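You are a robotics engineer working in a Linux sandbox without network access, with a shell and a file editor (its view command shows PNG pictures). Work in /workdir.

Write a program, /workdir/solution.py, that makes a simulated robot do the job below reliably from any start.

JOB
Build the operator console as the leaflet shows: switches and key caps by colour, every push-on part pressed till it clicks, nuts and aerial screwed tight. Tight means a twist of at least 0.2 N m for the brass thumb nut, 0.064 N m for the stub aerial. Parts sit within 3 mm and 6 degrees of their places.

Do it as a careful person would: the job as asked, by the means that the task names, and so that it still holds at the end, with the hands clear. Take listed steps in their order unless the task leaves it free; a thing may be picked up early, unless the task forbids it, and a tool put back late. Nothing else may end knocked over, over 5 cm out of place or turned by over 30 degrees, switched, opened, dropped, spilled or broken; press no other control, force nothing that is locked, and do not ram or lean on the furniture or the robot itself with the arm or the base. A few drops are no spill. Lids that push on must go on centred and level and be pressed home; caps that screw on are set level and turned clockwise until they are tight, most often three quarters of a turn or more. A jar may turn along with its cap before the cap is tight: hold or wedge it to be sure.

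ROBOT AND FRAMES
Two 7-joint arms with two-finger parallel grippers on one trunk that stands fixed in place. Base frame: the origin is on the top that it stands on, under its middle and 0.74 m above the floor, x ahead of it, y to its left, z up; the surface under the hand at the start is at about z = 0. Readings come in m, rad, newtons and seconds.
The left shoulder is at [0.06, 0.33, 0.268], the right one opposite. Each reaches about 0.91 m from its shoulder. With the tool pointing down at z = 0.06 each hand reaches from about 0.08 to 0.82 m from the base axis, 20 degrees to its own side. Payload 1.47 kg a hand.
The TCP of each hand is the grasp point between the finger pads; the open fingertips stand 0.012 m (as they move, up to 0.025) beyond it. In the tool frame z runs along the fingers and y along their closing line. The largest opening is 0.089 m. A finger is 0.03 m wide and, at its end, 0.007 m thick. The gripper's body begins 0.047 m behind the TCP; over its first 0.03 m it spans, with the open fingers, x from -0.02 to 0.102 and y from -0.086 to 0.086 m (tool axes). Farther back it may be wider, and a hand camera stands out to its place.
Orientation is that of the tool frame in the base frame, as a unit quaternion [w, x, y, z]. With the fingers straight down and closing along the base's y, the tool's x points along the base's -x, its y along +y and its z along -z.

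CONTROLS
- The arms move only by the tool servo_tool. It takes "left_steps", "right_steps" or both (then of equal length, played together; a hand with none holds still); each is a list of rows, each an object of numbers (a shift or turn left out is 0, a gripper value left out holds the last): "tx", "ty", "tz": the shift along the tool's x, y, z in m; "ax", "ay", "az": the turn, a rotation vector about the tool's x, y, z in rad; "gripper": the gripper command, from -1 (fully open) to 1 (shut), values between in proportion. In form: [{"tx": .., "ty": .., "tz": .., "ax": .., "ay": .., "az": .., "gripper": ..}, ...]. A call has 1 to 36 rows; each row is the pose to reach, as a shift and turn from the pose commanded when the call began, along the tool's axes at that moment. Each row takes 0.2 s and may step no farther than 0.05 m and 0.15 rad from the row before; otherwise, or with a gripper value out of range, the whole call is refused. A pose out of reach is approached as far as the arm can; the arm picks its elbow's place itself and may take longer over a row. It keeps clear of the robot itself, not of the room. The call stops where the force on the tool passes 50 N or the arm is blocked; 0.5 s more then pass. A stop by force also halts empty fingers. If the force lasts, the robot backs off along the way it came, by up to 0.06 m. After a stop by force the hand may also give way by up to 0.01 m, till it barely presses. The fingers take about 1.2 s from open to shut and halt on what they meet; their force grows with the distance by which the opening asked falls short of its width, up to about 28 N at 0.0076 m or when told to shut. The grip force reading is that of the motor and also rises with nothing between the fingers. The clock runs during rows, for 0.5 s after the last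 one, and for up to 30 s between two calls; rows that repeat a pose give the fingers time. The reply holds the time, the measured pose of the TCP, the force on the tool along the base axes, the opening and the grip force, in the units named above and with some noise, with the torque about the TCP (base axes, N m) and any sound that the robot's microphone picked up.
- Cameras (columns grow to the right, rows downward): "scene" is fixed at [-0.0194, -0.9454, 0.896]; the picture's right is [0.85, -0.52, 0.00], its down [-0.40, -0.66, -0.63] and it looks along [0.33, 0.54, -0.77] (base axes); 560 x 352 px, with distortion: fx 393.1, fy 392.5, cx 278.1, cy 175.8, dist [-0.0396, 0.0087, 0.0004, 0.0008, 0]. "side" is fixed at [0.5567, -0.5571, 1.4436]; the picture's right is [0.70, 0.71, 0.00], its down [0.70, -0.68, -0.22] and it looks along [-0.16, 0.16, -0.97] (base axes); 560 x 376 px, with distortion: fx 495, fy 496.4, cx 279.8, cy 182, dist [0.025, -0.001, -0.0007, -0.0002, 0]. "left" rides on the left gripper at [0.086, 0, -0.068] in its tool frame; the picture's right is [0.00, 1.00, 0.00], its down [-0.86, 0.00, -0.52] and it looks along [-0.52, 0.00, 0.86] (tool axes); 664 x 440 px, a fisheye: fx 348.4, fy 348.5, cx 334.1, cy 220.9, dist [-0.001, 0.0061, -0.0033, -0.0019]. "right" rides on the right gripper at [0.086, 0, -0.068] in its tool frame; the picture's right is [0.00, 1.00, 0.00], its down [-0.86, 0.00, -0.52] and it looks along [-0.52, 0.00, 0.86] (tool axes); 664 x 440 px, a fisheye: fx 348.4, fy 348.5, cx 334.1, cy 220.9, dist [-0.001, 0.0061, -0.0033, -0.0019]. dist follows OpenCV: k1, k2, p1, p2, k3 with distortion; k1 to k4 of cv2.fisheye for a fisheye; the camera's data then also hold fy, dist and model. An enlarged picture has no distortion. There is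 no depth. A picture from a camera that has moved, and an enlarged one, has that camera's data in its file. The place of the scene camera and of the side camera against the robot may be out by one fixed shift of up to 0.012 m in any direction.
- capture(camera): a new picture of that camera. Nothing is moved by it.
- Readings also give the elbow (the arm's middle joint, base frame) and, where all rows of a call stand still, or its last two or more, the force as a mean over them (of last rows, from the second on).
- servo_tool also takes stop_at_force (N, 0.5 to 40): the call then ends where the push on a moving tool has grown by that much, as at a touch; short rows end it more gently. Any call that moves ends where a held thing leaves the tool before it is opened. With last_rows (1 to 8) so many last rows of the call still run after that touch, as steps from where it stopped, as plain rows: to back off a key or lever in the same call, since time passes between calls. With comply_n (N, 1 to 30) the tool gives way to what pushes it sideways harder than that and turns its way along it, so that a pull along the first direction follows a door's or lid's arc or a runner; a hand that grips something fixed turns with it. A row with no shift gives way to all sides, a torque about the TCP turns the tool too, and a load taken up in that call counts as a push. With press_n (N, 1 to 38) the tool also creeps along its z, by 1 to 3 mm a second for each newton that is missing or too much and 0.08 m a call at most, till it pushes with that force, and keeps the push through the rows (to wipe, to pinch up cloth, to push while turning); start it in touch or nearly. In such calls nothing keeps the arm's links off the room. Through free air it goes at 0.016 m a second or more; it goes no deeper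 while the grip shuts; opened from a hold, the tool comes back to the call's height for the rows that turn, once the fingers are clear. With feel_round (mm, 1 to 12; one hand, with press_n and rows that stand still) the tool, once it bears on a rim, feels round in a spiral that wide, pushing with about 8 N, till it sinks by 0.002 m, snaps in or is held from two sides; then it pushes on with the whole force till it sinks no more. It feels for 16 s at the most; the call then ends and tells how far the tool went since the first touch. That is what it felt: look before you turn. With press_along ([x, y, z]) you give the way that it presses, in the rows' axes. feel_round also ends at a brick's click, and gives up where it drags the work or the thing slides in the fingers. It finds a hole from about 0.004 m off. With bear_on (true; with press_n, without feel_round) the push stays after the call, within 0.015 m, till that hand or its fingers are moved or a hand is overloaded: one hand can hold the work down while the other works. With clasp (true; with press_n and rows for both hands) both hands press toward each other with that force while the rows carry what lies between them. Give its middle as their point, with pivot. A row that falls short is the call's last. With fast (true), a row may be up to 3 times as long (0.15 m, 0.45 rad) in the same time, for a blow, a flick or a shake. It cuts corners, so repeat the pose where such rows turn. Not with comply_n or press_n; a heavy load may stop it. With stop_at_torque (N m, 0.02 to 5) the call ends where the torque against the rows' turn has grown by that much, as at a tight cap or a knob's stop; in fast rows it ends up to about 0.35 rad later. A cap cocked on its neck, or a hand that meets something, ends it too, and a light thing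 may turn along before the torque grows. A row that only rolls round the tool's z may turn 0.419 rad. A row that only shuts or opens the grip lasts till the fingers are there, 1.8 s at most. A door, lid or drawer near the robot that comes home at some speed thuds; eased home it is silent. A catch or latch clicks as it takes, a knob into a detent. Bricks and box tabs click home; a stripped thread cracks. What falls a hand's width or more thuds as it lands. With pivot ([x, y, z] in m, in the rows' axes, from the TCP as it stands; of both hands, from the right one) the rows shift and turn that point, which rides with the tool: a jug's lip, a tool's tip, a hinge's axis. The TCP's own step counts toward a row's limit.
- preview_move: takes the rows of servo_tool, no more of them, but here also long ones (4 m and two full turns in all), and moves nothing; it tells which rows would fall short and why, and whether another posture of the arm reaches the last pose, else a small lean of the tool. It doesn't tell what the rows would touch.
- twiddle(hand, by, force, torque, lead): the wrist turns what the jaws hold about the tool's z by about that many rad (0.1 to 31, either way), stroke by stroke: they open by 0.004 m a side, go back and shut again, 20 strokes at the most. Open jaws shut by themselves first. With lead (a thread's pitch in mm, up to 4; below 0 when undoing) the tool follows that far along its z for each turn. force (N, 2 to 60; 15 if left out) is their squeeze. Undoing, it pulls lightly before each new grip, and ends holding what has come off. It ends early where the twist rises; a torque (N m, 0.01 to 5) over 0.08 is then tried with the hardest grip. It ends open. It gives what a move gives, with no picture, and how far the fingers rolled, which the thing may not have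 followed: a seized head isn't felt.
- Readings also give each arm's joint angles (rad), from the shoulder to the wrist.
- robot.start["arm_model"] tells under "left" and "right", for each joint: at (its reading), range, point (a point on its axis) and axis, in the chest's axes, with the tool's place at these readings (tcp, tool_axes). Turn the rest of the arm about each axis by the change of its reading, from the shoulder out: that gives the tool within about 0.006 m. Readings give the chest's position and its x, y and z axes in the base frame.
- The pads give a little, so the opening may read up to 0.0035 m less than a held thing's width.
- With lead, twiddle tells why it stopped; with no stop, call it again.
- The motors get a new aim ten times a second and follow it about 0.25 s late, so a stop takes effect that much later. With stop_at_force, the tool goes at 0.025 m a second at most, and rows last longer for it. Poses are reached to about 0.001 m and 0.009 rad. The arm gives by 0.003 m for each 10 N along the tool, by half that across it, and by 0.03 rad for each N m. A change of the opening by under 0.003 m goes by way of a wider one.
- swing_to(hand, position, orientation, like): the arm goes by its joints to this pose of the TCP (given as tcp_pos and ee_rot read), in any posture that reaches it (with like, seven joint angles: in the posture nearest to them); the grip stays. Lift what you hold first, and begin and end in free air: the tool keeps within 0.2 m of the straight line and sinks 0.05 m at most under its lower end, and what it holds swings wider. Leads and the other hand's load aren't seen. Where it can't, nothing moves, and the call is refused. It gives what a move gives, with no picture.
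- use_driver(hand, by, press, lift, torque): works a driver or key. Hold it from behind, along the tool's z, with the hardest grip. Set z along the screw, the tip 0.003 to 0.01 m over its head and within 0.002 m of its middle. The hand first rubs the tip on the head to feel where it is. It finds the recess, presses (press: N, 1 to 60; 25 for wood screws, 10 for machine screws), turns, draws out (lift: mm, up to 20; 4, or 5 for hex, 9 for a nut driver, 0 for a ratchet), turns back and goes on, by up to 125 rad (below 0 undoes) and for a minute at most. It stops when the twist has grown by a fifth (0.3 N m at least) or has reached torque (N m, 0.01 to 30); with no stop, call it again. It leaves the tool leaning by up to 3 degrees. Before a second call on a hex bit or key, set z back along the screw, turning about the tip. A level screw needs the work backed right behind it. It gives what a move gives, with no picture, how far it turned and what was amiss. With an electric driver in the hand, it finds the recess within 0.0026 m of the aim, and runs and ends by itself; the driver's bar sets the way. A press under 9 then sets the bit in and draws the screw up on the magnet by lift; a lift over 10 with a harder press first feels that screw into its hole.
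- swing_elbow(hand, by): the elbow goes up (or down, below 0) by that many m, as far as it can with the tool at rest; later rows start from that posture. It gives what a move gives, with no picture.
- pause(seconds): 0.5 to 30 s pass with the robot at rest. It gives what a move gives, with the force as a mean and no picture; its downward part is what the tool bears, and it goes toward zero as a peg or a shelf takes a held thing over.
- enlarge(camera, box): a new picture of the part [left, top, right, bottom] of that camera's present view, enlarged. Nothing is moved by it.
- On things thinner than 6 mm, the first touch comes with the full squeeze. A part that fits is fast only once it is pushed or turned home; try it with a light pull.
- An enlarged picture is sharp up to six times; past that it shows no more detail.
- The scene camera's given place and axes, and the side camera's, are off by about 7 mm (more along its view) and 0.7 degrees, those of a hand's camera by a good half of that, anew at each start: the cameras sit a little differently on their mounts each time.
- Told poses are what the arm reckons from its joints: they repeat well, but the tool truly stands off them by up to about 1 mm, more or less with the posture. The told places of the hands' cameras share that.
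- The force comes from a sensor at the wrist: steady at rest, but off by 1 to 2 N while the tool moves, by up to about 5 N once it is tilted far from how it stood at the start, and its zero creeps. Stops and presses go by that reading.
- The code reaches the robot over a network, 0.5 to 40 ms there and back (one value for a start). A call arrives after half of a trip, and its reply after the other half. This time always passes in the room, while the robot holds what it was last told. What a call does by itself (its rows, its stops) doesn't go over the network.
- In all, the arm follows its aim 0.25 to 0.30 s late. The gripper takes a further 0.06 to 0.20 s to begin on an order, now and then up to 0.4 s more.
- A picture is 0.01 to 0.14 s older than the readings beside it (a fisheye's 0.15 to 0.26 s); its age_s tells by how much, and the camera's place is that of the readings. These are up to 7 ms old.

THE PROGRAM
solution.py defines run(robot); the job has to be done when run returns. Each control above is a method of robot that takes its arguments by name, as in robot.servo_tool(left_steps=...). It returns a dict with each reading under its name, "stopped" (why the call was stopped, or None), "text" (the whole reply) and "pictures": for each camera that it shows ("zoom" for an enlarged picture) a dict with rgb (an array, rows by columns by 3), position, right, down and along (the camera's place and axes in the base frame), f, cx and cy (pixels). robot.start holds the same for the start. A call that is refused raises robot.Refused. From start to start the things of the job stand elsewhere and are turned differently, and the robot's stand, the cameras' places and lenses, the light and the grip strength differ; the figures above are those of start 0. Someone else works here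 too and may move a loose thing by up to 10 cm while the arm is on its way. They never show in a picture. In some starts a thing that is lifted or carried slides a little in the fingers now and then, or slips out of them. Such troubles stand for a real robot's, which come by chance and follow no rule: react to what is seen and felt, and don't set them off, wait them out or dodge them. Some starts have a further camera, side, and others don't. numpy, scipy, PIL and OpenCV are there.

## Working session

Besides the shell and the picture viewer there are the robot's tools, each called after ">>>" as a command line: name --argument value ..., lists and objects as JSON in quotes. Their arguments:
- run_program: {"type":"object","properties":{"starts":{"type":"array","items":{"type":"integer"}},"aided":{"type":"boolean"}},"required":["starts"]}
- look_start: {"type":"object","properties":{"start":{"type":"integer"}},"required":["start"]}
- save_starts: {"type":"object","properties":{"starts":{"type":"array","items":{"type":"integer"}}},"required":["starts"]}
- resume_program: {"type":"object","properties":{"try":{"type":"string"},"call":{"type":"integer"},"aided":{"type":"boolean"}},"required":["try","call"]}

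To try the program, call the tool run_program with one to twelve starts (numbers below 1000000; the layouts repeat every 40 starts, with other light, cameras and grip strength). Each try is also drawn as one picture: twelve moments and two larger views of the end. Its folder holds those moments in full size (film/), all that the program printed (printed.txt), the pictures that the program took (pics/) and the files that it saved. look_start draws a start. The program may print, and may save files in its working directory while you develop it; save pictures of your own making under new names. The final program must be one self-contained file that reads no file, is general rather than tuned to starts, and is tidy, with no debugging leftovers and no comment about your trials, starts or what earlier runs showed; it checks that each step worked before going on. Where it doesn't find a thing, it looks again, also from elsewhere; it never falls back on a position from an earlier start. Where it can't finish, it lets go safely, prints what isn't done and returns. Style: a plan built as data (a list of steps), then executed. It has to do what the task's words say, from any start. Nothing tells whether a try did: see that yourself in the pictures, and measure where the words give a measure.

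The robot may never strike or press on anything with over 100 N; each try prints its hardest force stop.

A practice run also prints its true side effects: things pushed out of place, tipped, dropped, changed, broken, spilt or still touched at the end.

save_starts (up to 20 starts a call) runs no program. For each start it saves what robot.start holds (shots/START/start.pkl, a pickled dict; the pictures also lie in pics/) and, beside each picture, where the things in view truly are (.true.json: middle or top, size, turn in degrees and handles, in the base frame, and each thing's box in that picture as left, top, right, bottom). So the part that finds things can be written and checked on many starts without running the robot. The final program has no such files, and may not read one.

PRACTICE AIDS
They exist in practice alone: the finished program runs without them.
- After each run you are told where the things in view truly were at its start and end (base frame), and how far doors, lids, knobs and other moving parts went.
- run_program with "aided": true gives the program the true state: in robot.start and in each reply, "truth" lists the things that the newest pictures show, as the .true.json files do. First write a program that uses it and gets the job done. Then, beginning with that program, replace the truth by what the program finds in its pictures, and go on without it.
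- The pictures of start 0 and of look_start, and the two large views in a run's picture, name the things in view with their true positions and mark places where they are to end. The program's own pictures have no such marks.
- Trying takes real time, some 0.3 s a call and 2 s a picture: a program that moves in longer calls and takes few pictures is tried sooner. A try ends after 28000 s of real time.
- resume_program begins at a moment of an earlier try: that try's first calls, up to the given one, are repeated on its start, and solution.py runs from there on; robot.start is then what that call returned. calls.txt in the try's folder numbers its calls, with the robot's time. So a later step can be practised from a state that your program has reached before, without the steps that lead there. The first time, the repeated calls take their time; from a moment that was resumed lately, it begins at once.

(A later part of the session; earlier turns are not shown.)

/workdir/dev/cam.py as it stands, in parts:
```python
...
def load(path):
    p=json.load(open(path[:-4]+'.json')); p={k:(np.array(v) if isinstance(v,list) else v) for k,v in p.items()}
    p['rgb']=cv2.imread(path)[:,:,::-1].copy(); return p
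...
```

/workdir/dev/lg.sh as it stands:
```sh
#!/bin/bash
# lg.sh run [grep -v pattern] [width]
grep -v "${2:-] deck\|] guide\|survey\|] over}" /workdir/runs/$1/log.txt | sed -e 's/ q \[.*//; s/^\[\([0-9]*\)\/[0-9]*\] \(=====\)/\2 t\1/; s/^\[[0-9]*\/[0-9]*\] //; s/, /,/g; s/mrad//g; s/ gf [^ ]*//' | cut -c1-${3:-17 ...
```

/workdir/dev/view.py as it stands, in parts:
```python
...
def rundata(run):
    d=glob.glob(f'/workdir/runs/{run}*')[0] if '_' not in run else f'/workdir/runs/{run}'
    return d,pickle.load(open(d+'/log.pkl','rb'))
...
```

View /workdir/tmp/view.png

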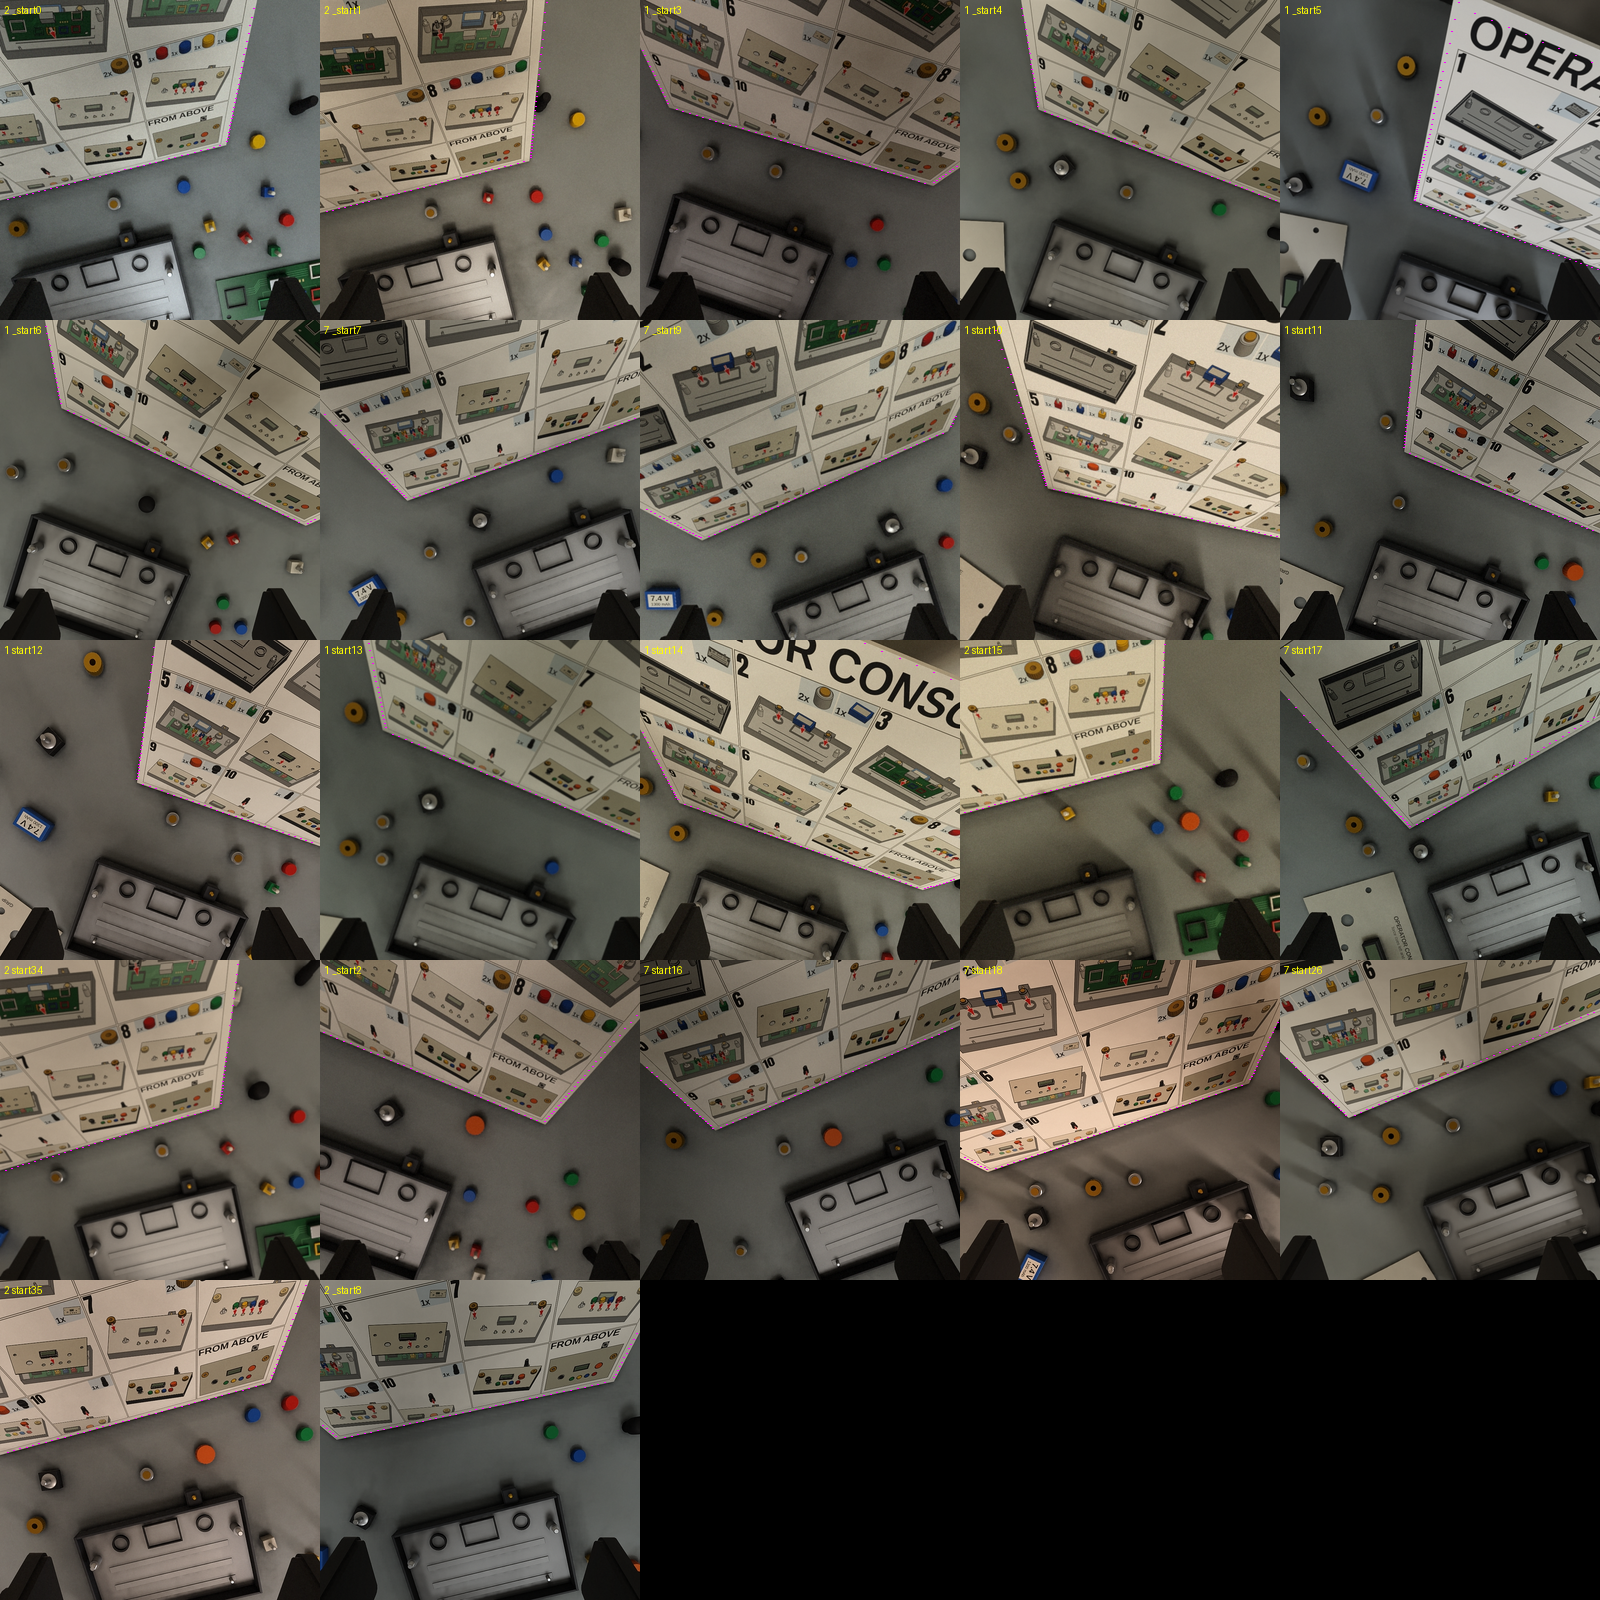

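```bash
cd /workdir/dev; cat > t_q.py <<'E'
from view import *
for r in sys.argv[1:]:
    d,L=rundata(r)
    for h in ('left','right'):
        Q=np.array([v['q'] for v in L['views'] if v['hand']==h])
        print(r,h,'q3',' '.join(f'{q:.1f}' for q in Q[:,2]))
        if '-v' in os.environ.get('V',''): print('   q2',' '.join(f'{q:.1f}' for q in Q[:,1]))
E
V=-v python3 t_q.py 016_start6 016_start14; python3 t_q.py 016_start1 016_start4 016_start9 016_start13 | cut -c1-330; python3 - <<'E'
import pickle,numpy as np,glob
s=pickle.load(open(sorted(glob.glob('/workdir/shots/*/start.pkl'))[0],'rb'))
m=s['arm_model']['left']
print(m if not isinstance(m,dict) else {k:v for k,v in m.items()})
E
```

```text
016_start6 left q3 0.3 0.9 0.8 0.1 1.1 0.8 0.5 0.5 -1.0 -0.8 -0.7 -0.7 -0.7 -0.7 -0.7 -0.6 -0.6 -1.0 -0.8 -0.7 -0.7 -0.4 -2.2 -2.2 -1.9 -2.1 -2.3 -1.9 -2.1 -1.8 -2.0 -1.8 -2.0 -1.8 -2.0 -1.9 -2.0 -2.2 -1.9 -2.1
   q2 -1.6 -0.8 -0.7 -1.5 0.0 0.4 0.3 0.2 0.3 0.3 0.5 0.4 0.4 0.5 0.7 0.7 0.7 0.3 0.5 0.6 0.6 0.2 -0.8 -0.9 -0.6 -0.4 -0.6 -0.6 -0.7 -0.7 -0.8 -0.7 -0.8 -0.7 -0.8 -0.6 -0.5 -0.6 -0.5 -0.7
016_start6 right q3 0.3 0.9 0.8 1.1 0.5 0.1 1.3 1.0 1.0 0.4 0.5 0.1 0.3 0.4 1.2 1.2 0.7 0.6 1.1 1.0 1.0 0.9 1.5 1.6 1.2 0.9 1.0 1.0 0.3 0.4 1.0 1.0 0.8 0.7 1.1 1.1 0.3 0.4 0.8 0.8 0.7 0.7 0.7 0.9 0.9 0.6 0.6 0.8 0.7
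   q2 -1.6 -0.8 -0.7 -0.1 -0.7 -1.5 -1.3 -1.2 -0.5 -0.3 -0.5 0.1 -0.9 -0.5 -0.4 -0.4 0.1 0.3 -0.4 -0.5 1.0 1.1 0.3 0.3 0.2 0.4 -0.6 -0.6 -0.5 -0.2 -0.5 -0.5 0.0 0.3 -0.4 -0.5 -0.4 -0.1 -0.2 -0.2 -0.3 0.7 0.9 -0.2 -0.2 0.9 1.0 0.2 0.2
016_start14 left q3 0.3 0.9 0.8 0.1 1.9 1.9 1.5 0.1 0.7 0.6 0.4 0.4 0.1 0.1 0.5 0.5 0.0 0.0 0.4 0.4 0.3 0.4 0.5 0.5 0.3 0.3 0.4 1.3 1.0 0.8 0.8 0.7
   q2 -1.6 -0.8 -0.7 -1.5 -0.3 -0.8 -1.0 -0.3 -0.0 0.2 0.4 0.4 -0.0 0.1 0.8 0.7 -0.1 0.1 0.6 0.6 -0.7 -0.2 0.5 0.5 0.2 0.3 0.2 0.4 0.3 0.5 0.9 0.9
016_start14 right q3 0.3 0.9 0.8 1.1 0.5 0.1 1.1 0.8 0.5 -0.3 -0.0 -0.4 0.3 -0.3 -0.4 0.2 0.2 -0.4 -0.4 0.1 0.1 0.3 0.3 0.5 0.5 0.1 0.1 0.5 0.4 0.1 0.1 0.5 0.5 0.3 0.4 0.5 0.5 0.1 -1.3 -1.3 -1.2 -1.1 -1.5 -1.1 -1.5 -1.1 -1.5 -1.1 -1.5 -1.1 -1.4 -1.6 -1.0 -1.0 -1.3 -1.6 -1.2 -1.1 -1.4 -1.6 -1.2 -1.0 -1.4 -1.2 -1.0 -1.4 -1.2 -1.1 -1.4 -1.7 -1.2 -1.2 -1.7 -1.8 -1.1 -1.1 -1.5 -1.7 -1.3 -1.2 -1.6 -1.8 -1.4 0.0
   q2 -1.6 -0.8 -0.7 -0.1 -0.7 -1.5 -1.0 -1.3 -0.6 -0.6 -0.7 -0.2 -0.4 -1.0 -0.5 -0.2 -0.2 0.3 0.4 -0.5 -0.5 0.6 0.7 -0.2 -0.3 -0.5 -0.2 -0.8 -0.8 -0.4 -0.2 -0.7 -0.7 -0.7 -0.4 -0.6 -0.6 -1.1 -1.2 -1.1 -1.1 -1.2 -1.0 -1.1 -1.0 -1.1 -1.0 -1.1 -0.9 -1.1 -1.3 -1.3 -1.2 -1.3 -1.2 -1.2 -1.4 -1.4 -1.4 -1.4 -1.3 -1.0 -0.8 -1.3 -1.1 -0.8 -1.3 -1.3 -1.0 -1.0 -1.2 -1.2 -1.1 -1.1 -1.2 -1.2 -1.1 -1.2 -1.0 -1.0 -0.9 -0.9 -1.1 -0.2
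016_start1 left q3 0.3 0.9 0.8 0.1 0.4 1.0 0.4 0.4 0.4 0.7 0.7
016_start1 right q3 0.3 0.9 0.8 1.1 0.5 0.1 1.1 0.8 0.5 -0.3 -0.0 -0.1 -0.1 -0.0 0.2 0.2 0.5 0.4 -0.1 -0.1 0.3 0.3 0.1 0.1 0.0 -0.3 -0.4 -0.0 -0.0 -0.7 -0.6 -0.3 -0.3 1.1 -0.4 -0.4 -0.5 -0.5 -0.9 -0.9 -0.5 -0.5 -0.6 -0.7 -0.5 -0.4 -0.6 -0.7 -0.4 -0.4 -0.1 0.1 0.1 -0.1 -0.1 0.0 0.0 -0.1 0.1 0.2 0.2 -0.2 -0.1 -0.2 -0.2 -0.1 -0.1 -
016_start4 left q3 0.3 0.9 0.8 0.1 2.0 1.9 1.6 0.4 0.5 0.4 0.6 0.6 0.4 0.4 0.6 0.6 0.3 0.3 0.5 0.4
016_start4 right q3 0.3 0.9 0.8 1.1 0.5 0.1 1.2 0.9 0.8 0.1 0.3 0.1 1.0 -0.1 -0.1 1.0 0.9 0.2 0.2 0.4 0.4 0.6 0.9 0.9 1.0 0.8 1.1 1.1 0.3 0.3 0.7 0.7 0.3 0.3 0.8 0.8 0.5 0.6 0.8 0.8 0.4 0.3 0.9 0.9 1.0 1.5 1.9 0.6 0.6 0.7 0.6 0.8 0.4 0.3 0.2 -0.0 1.1 1.0 0.8 1.0 0.7 0.7 0.7 0.5 0.5 0.2 0.1 0.6 0.6 0.8 0.6 0.7 0.6 0.6 0.6 0.8 0.8
016_start9 left q3 0.3 0.9 0.8 0.1 0.2 0.0 0.9 1.0 0.7 -0.6 -0.3 -0.3 -0.3 -0.3 -0.3 -0.3 -0.7 -0.7 -0.1 -0.0 -0.6 -0.6 -0.0 -0.0 -0.2 0.2 0.1 -0.2 -0.2 0.1 0.1 -0.0 -0.0 -0.1 -0.0 -0.2 -0.1 -0.0 0.0 -0.1 -0.0 -0.1 -0.7 -1.2 -0.4 -0.4 -0.6 -0.6 -0.5 -0.3 -0.4 -0.4 0.1 0.4 0.4 0.4 0.5 0.4 0.4 0.3 0.4 0.4 0.4 0.3 0.4 0.4 0.6 0.5 0
016_start9 right q3 0.3 0.9 0.8 1.1 0.5 0.2 1.7 1.5 2.1 2.4 2.5 1.8 1.9 1.6 1.4 1.4 1.9 1.5 1.3 1.3 1.4 1.0 1.2 1.2 1.7 1.5 1.4 0.0
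016_start13 left q3 0.3 0.9 0.8 0.1 2.0 1.9 1.6 0.4 0.6 0.6
016_start13 right q3 0.3 0.9 0.8 1.1 0.5 0.1 1.2 0.9 0.8 0.1 0.3 0.2 0.7 0.8 0.7 0.7 0.7 0.7 0.6 0.4 0.4 0.6 0.6 0.6 0.6 0.5 -0.6 -0.9 -0.2 -0.2 -0.8 -0.7 -0.6 -0.6 -0.5 -0.4 -0.5 -0.4 -1.2 -1.9 -0.5 -0.5 -1.2 -1.6 -0.5 -0.4 -0.7 -0.8 -0.4 -0.4 -1.0 -1.4 -0.3 -0.3 -0.1 0.5 0.4 -0.3 -0.3 -0.1 -0.1 -0.4 0.4 0.4 0.3 -0.0 0.9 0.4 0.
{'at': [0.61662, 0.25045, 0.13474, 1.75615, -0.03683, 1.13813, -2.37853], 'range': [[-3.05433, 3.05433], [-2.02458, 2.05949], [-3.05433, 3.05433], [-0.05236, 3.15905], [-3.05433, 3.05433], [-1.65806, 3.10669], [-3.05433, 3.05433]], 'point': [[0.06, 0.33, 0.0], [0.06, 0.33, 0.0], [0.1192, 0.288, 0.2839], [0.1563, 0.2531, 0.271], [0.4065, 0.018, 0.1975], [0.4065, 0.018, 0.1975], [0.4614, -0.0345, 0.1005]], 'axis': [[0.0, 0.0, -1.0], [0.5783, 0.8158, 0.0], [-0.2022, 0.1433, -0.9688], [0.6792, 0.7332, -0.0333], [-0.6562, 0.627, 0.4199], [0.6908, 0.723, 0.0001], [0.0003, -0.0005, 1.0]], 'slides': [False, False, False, False, False, False, False], 'tcp': [0.4614, -0.0344, -0.0493], 'tool_axes': [[-1.0, -0.0005, 0.0003], [-0.0005, 1.0, 0.0005], [-0.0003, 0.0005, -1.0]]}
```

```bash
cd /workdir; dev/lg.sh 016_start5 | tail -3 | cut -c1-1800; grep -n "stop\|left the" runs/016_start5/calls.txt | tail -5 | cut -c1-400; tail -3 runs/016_start5/calls.txt | cut -c1-400; echo; dev/lg.sh 016_start7 | cut -c1-1500;  echo; dev/lg.sh 016_start34 | tail -4 | cut -c1-1500; ls runs/016_start7
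```

```text
===== t543 plate call 458 | measured plate(0.233,0.019,-170;1.00) moved [0.1,0.4] v65 | held 0.87 [0.107,0.19,1.115] free 0.88 [-0.1,0.2,0.1]mm [-1,-1,1] v66 | picked right w 0.028 [0.23,0.01,0.1,-2.97,-0.0] | held 0.30 [-2.013,0.172,-3.004] free 0.85 [-0.3,-0.1,-2.3]mm [-2,0,-2] v67 | MISHAP the plate has slid in the fingers | set down plate(0.300,0.004,-0;1.00) | preview right hand would fall short: row 7,8,9,10 (row 7: joint 2,7 at its end (1 is at the shoulder); short by 0.007 m and 1.396 rad; another posture of the arm reaches  | preview right hand would fall short: row 7,8,9,10 (row 7: joint 2,7 at its end (1 is at the shoulder); short by 0.008 m and 1.344 rad; another posture of the arm reaches  | preview right hand would fall short: row 7,8,9,10 (row 7: joint 2,7 at its end (1 is at the shoulder); short by 0.007 m and 1.431 rad; another posture of the arm reaches  | no way right [0.294,-0.266,0.137,1.567,0.0] | measured plate(0.299,0.005,-0;0.99) moved [-0.7,0.2] v68 | held 0.89 [0.2,-0.21,2.146] free 0.89 [0.2,-0.2,-0.0]mm [-1,1,2] v69 | picked right w 0.028 [0.3,0.01,0.1,3.13,-0.0] | held 0.81 [0.023,-0.0,-0.398] free 0.84 [0.2,-0.0,0.0]mm [-1,2,-2] v70 | touch 0.40 [-0.2,0.1] F [0,0,-3] | press 0.30 [0.2,0.0] F [-2,-1,5] | after 0.95 [0.2,-0.3,0.3]mm [-1,-1,-3] v71 
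===== t631 nut call 526 | measured nut(0.521,0.050,-0;0.86) moved [0.6,-0.6] v72 | held 0.89 [-0.044,0.239,0.0] free 0.87 [0.5,0.3,-0.7]mm [0,3,0] v73 | picked right w 0.0256 [0.52,0.05,0.1,-1.96,0.0] | held 0.93 [-0.062,-0.011,-0.0] free 0.92 [-0.1,0.0,-0.1]mm [2,12,0] v74 | held 0.90 [-0.545,-0.186,-0.0] free 0.91 [-0.2,-0.1,-0.5]mm [1,12,0] v74 | touch 7.40 [0.2,0.1] F [1,1,-2] | press 7.40 [0.2,0.1] F [-1,-1,4] | turn 5.40 [0.1,-0.3] F [0,0,0] ['fingers rolled: 18.151'] | turn 1.40 [-0.3,-0.2] F [0,0,0] ['fingers rolled: 16.057'] | turn 0.30 [-0.2,0.1] F [0,0,0] ['fingers rolled: 2.967','stopped: the twist at the wrist rose to the torque asked for'] | after 0.86 [-0.2,-0.1,-0.1]mm [0,0,0] v75 
===== t824 nut call 567 | measured nut(0.632,-0.049,0;0.78) moved [-0.1,-0.1] v76 | MISHAP the fingers met something beside the nut | measured nut(0.632,-0.049,0;0.78) moved [-0.0,-0.0] v77 | MISHAP the fingers met something beside the nut | measured nut(0.632,-0.049,-0;0.72) moved [-0.2,-0.0] v78 | MISHAP the fingers met something beside the nut | measured nut(0.632,-0.048,0;0.77) moved [0.2,0.2] v79 | MISHAP the fingers met something beside the nut | measured nut(0.632,-0.049,0;0.77) moved [-0.2,-0.2] v80 | MISHAP the fingers met something beside the nut | measured nut(0.632,-0.049,-0;0.78) moved [0.3,0.1] v81 | MISHAP the fingers met something beside the nut | measured nut(0.632,-0.049,0;0.79) moved [-0.0,-0.1] v82 | MISHAP the fingers met something beside the nut | measured nut(0.632,-0.049,-0;0.79) moved [-0.2,-0.2] v83 | MISHAP the fingers met something beside the nut | end 
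666 947.3 s servo_tool
667 947.3 s preview_move
668 948.2 s servo_tool

| preview left hand would fall short: row 7,8 (row 7: the arm would meet the robot's body; short by 0.003 m and 0.384 rad; another posture of the arm reaches the last pose) | preview left hand would fall short: row 7,8 (row 7: the arm would meet the robot's body; short by 0.003 m and 0.332 rad; another posture of the arm reaches the last pose) | preview left hand would fall short: row 7,8 (row 7: the arm would meet the robot's body; short by 0.003 m and 0.401 rad; another posture of the arm reaches the last pose) | no way left [0.344,0.082,0.119,0.091,0.0] | mount left [-6.6,-1.2,-4.0]mm [-1,0,-3] shell(0.335,0.085,-90;0.32) [0.335,0.085,-0.0] | mount right [-1.4,1.7,-0.0]mm [2,5,-5] shell(0.335,0.085,-90;0.32) [0.335,0.085,-0.0] | observe [0.63,-0.24] v19 | observe [0.65,0.36] v20 
===== t127 motor call 107 | measured motor(0.328,0.254,-0;0.45) moved [-0.3,0.3] v21 | held 0.68 [0.007,-0.167,-0.0] free 0.72 [-0.8,-0.4,0.3]mm [-8,21,0] v22 | picked left w 0.0199 [0.33,0.25,0.1,1.96,-0.0] | held 0.77 [-0.006,0.011,-0.0] free 0.77 [0.2,0.1,-0.1]mm [3,-7,0] v23 | held 0.78 [-0.301,-0.003,-0.0] free 0.77 [0.2,0.1,-0.4]mm [3,-7,0] v23 | touch -0.20 [-0.2,0.5] F [0,1,-1] ['heard: snap'] | after 0.88 [-0.0,-0.0,0.1]mm [0,0,0] v24 
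===== t185 motor call 139 | measured motor(0.460,0.269,0;0.55) moved [-0.2,0.6] v25 | MISHAP the fingers did not close on the motor | MISHAP the motor is no longer where it was | observe [0.46,0.269] v27 | measured motor(0.522,0.235,0;0.38) moved [0.0,0.2] v28 | held 0.68 [0.756,-0.149,-0.0] free 0.74 [-1.0,-0.5,1.1]mm [-15,25,0] v29 | MISHAP the motor is no longer where it was | !! servo_tool stopped in row 1 (left hand): the held thing left the tool; the commanded pose is now the measured one [] | MISHAP the left hand was stopped on its way | observe [0.24,0.164] v30 | observe [0.507,0.132] v31 | observe [0.213,-0.122] v32 | observe [0.504,-0.154] v33 | observe [0.247,0.465] v34 | observe [0.494,0.449] v35 | observe [0.268,-0.433] v36 | observe [0.526,-0.454] v37 | observe [0.256,-0.775] v38 | observe [0.515,-0.742] v39 | observe [0.319,0.304] v40 | observe [0.603,0.314] v41 | observe [0.293,-0.019] v42 | observe [0.602,0.001] v43 | observe [0.332,0.624] v44 | observe [0.591,0.611] v45 | observe [0.336,-0.265] v46 | observe [0.579,-0.308] v47 | observe [0.303,-0.58] v48 | observe [0.568,-0.575] v49 | end 

===== t169 motor call 121 | measured motor(0.492,-0.277,0;0.47) moved [-0.2,-0.1] v22 | MISHAP the fingers met something beside the motor | measured motor(0.492,-0.278,-0;0.55) moved [0.2,-0.5] v23 | measured motor(0.492,-0.278,-0;0.48) moved [-0.0,0.3] v24 | MISHAP the fingers met something beside the motor | measured motor(0.492,-0.278,0;0.49) moved [-0.0,-0.1] v25 | MISHAP the fingers met something beside the motor | measured motor(0.492,-0.278,0;0.59) moved [-0.1,0.1] v26 | held 0.67 [0.263,0.07,0.0] free 0.69 [-1.2,0.2,0.8]mm [6,23,0] v27 | picked right w 0.02 [0.49,-0.28,0.1,-2.75,-0.0] | held 0.70 [-0.015,-0.01,0.0] free 0.70 [0.5,-0.1,-0.4]mm [-8,-6,0] v28 |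 held 0.69 [-0.509,-0.089,-0.0] free 0.69 [0.4,-0.3,-0.7]mm [-9,-5,0] v28 | touch 4.60 [0.5,0.8] F [-1,-1,0] | press -0.60 [0.2,0.0] F [-4,1,7] ['heard: snap'] | after 0.82 [-0.0,-0.0,0.0]mm [0,0,0] v29 
===== t249 battery call 189 | measured battery(0.419,-0.136,45;0.74) moved [-0.2,-0.7] v30 | held 0.84 [-0.366,-0.02,3.254] free 0.84 [-0.3,-0.0,0.0]mm [1,0,3] v31 | picked right w 0.0499 [0.42,-0.14,0.09,-2.36,-0.0] | held 0.85 [0.004,0.018,0.271] free 0.87 [-0.4,0.1,-0.3]mm [-1,5,1] v32 | held 0.85 [0.117,0.069,0.617] free 0.87 [-0.2,0.1,-0.2]mm [0,2,0] v32 | touch 3.40 [0.5,-0.3] F [-1,0,-1] | press -0.50 [0.4,-0.5] F [-5,1,9] | after 0.97 [0.3,-0.6,-1.0]mm [0,0,-1] v33 
===== t291 board call 224 | measured board(0.282,-0.667,-93;0.93) moved [-0.8,-0.1] v35 | held 0.84 [-0.508,-0.206,1.906] free 0.84 [-0.4,-0.1,0.1]mm [-8,-1,2] v36 | picked right w 0.02 [0.3,-0.67,0.1,1.52,0.0] | held 0.85 [-0.017,-0.114,1.684] free 0.85 [0.1,-0.0,0.1]mm [-10,0,2] v37 | touch 0.10 [0.2,-0.3] F [-1,0,0] | press -0.20 [0.4,-0.4] F [-3,0,6] | after 0.82 [0.5,0.5,0.1]mm [-1,-2,-1] v38 
===== t334 encoder call 260 | measured encoder(0.680,-0.600,67;0.30) moved [0.8,1.5] v39 | measured encoder(0.680,-0.599,67;0.38) moved [-0.2,0.1] v40 | held 0.50 [0.015,0.083,-10.611] free 0.50 [-2.0,-0.1,1.7]mm [-4,-11,-7] v41 | picked right w 0.0189 [0.68,-0.6,0.1,2.74,-0.0] | !! servo_tool stopped in row 10 (right hand): the force on the tool passed its limit at 50 N (the readings are from after the stop); the commanded pose is now the measure | MISHAP the right hand was stopped on its way | set down encoder(0.480,-0.415,174;1.00) | measured encoder(0.481,-0.415,-5;0.50) moved [1.0,-0.7] v42 | held 0.67 [0.447,0.075,8.12] free 0.71 [-1.3,0.2,1.4]mm [2,2,19] v43 | picked right w 0.0189 [0.48,-0.42,0.1,3.05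,-0.0] | held 0.56 [0.349,-0.021,4.172] free 0.59 [1.0,0.1,-0.9]mm [6,22,8] v44 | MISHAP the shell is no longer where it was | set down encoder(0.210,-0.535,-180;1.00) | observe [0.335,-0.415] v45 | MISHAP the encoder is no longer where it was | observe [0.21,-0.535] v47 | observe [0.25,-0.449] v48 | observe [0.518,-0.444] v49 | observe [0.263,-0.131] v50 | observe [0.524,-0.134] v51 | observe [0.199,-0.748] v52 | observe [0.458,-0.733] v53 | observe [0.197,0.158] v54 | observe [0.506,0.188] v55 | observe [0.231,0.445] v56 | observe [0.545,0.457] v57 | observe [0.333,-0.303] v58 | observe [0.601,-0.311] v59 | observe [0.308,-0.001] v60 | observe [0.611,0.001] v61 | observe [0.323,-0.622] v62 | observe [0.601,-0.593] v63 | observe [0.335,0.308] v64 | observe [0.598,0.302] 
calls.txt
film
film.png
log.pkl
log.txt
pics
printed.txt
solution.py
v
```

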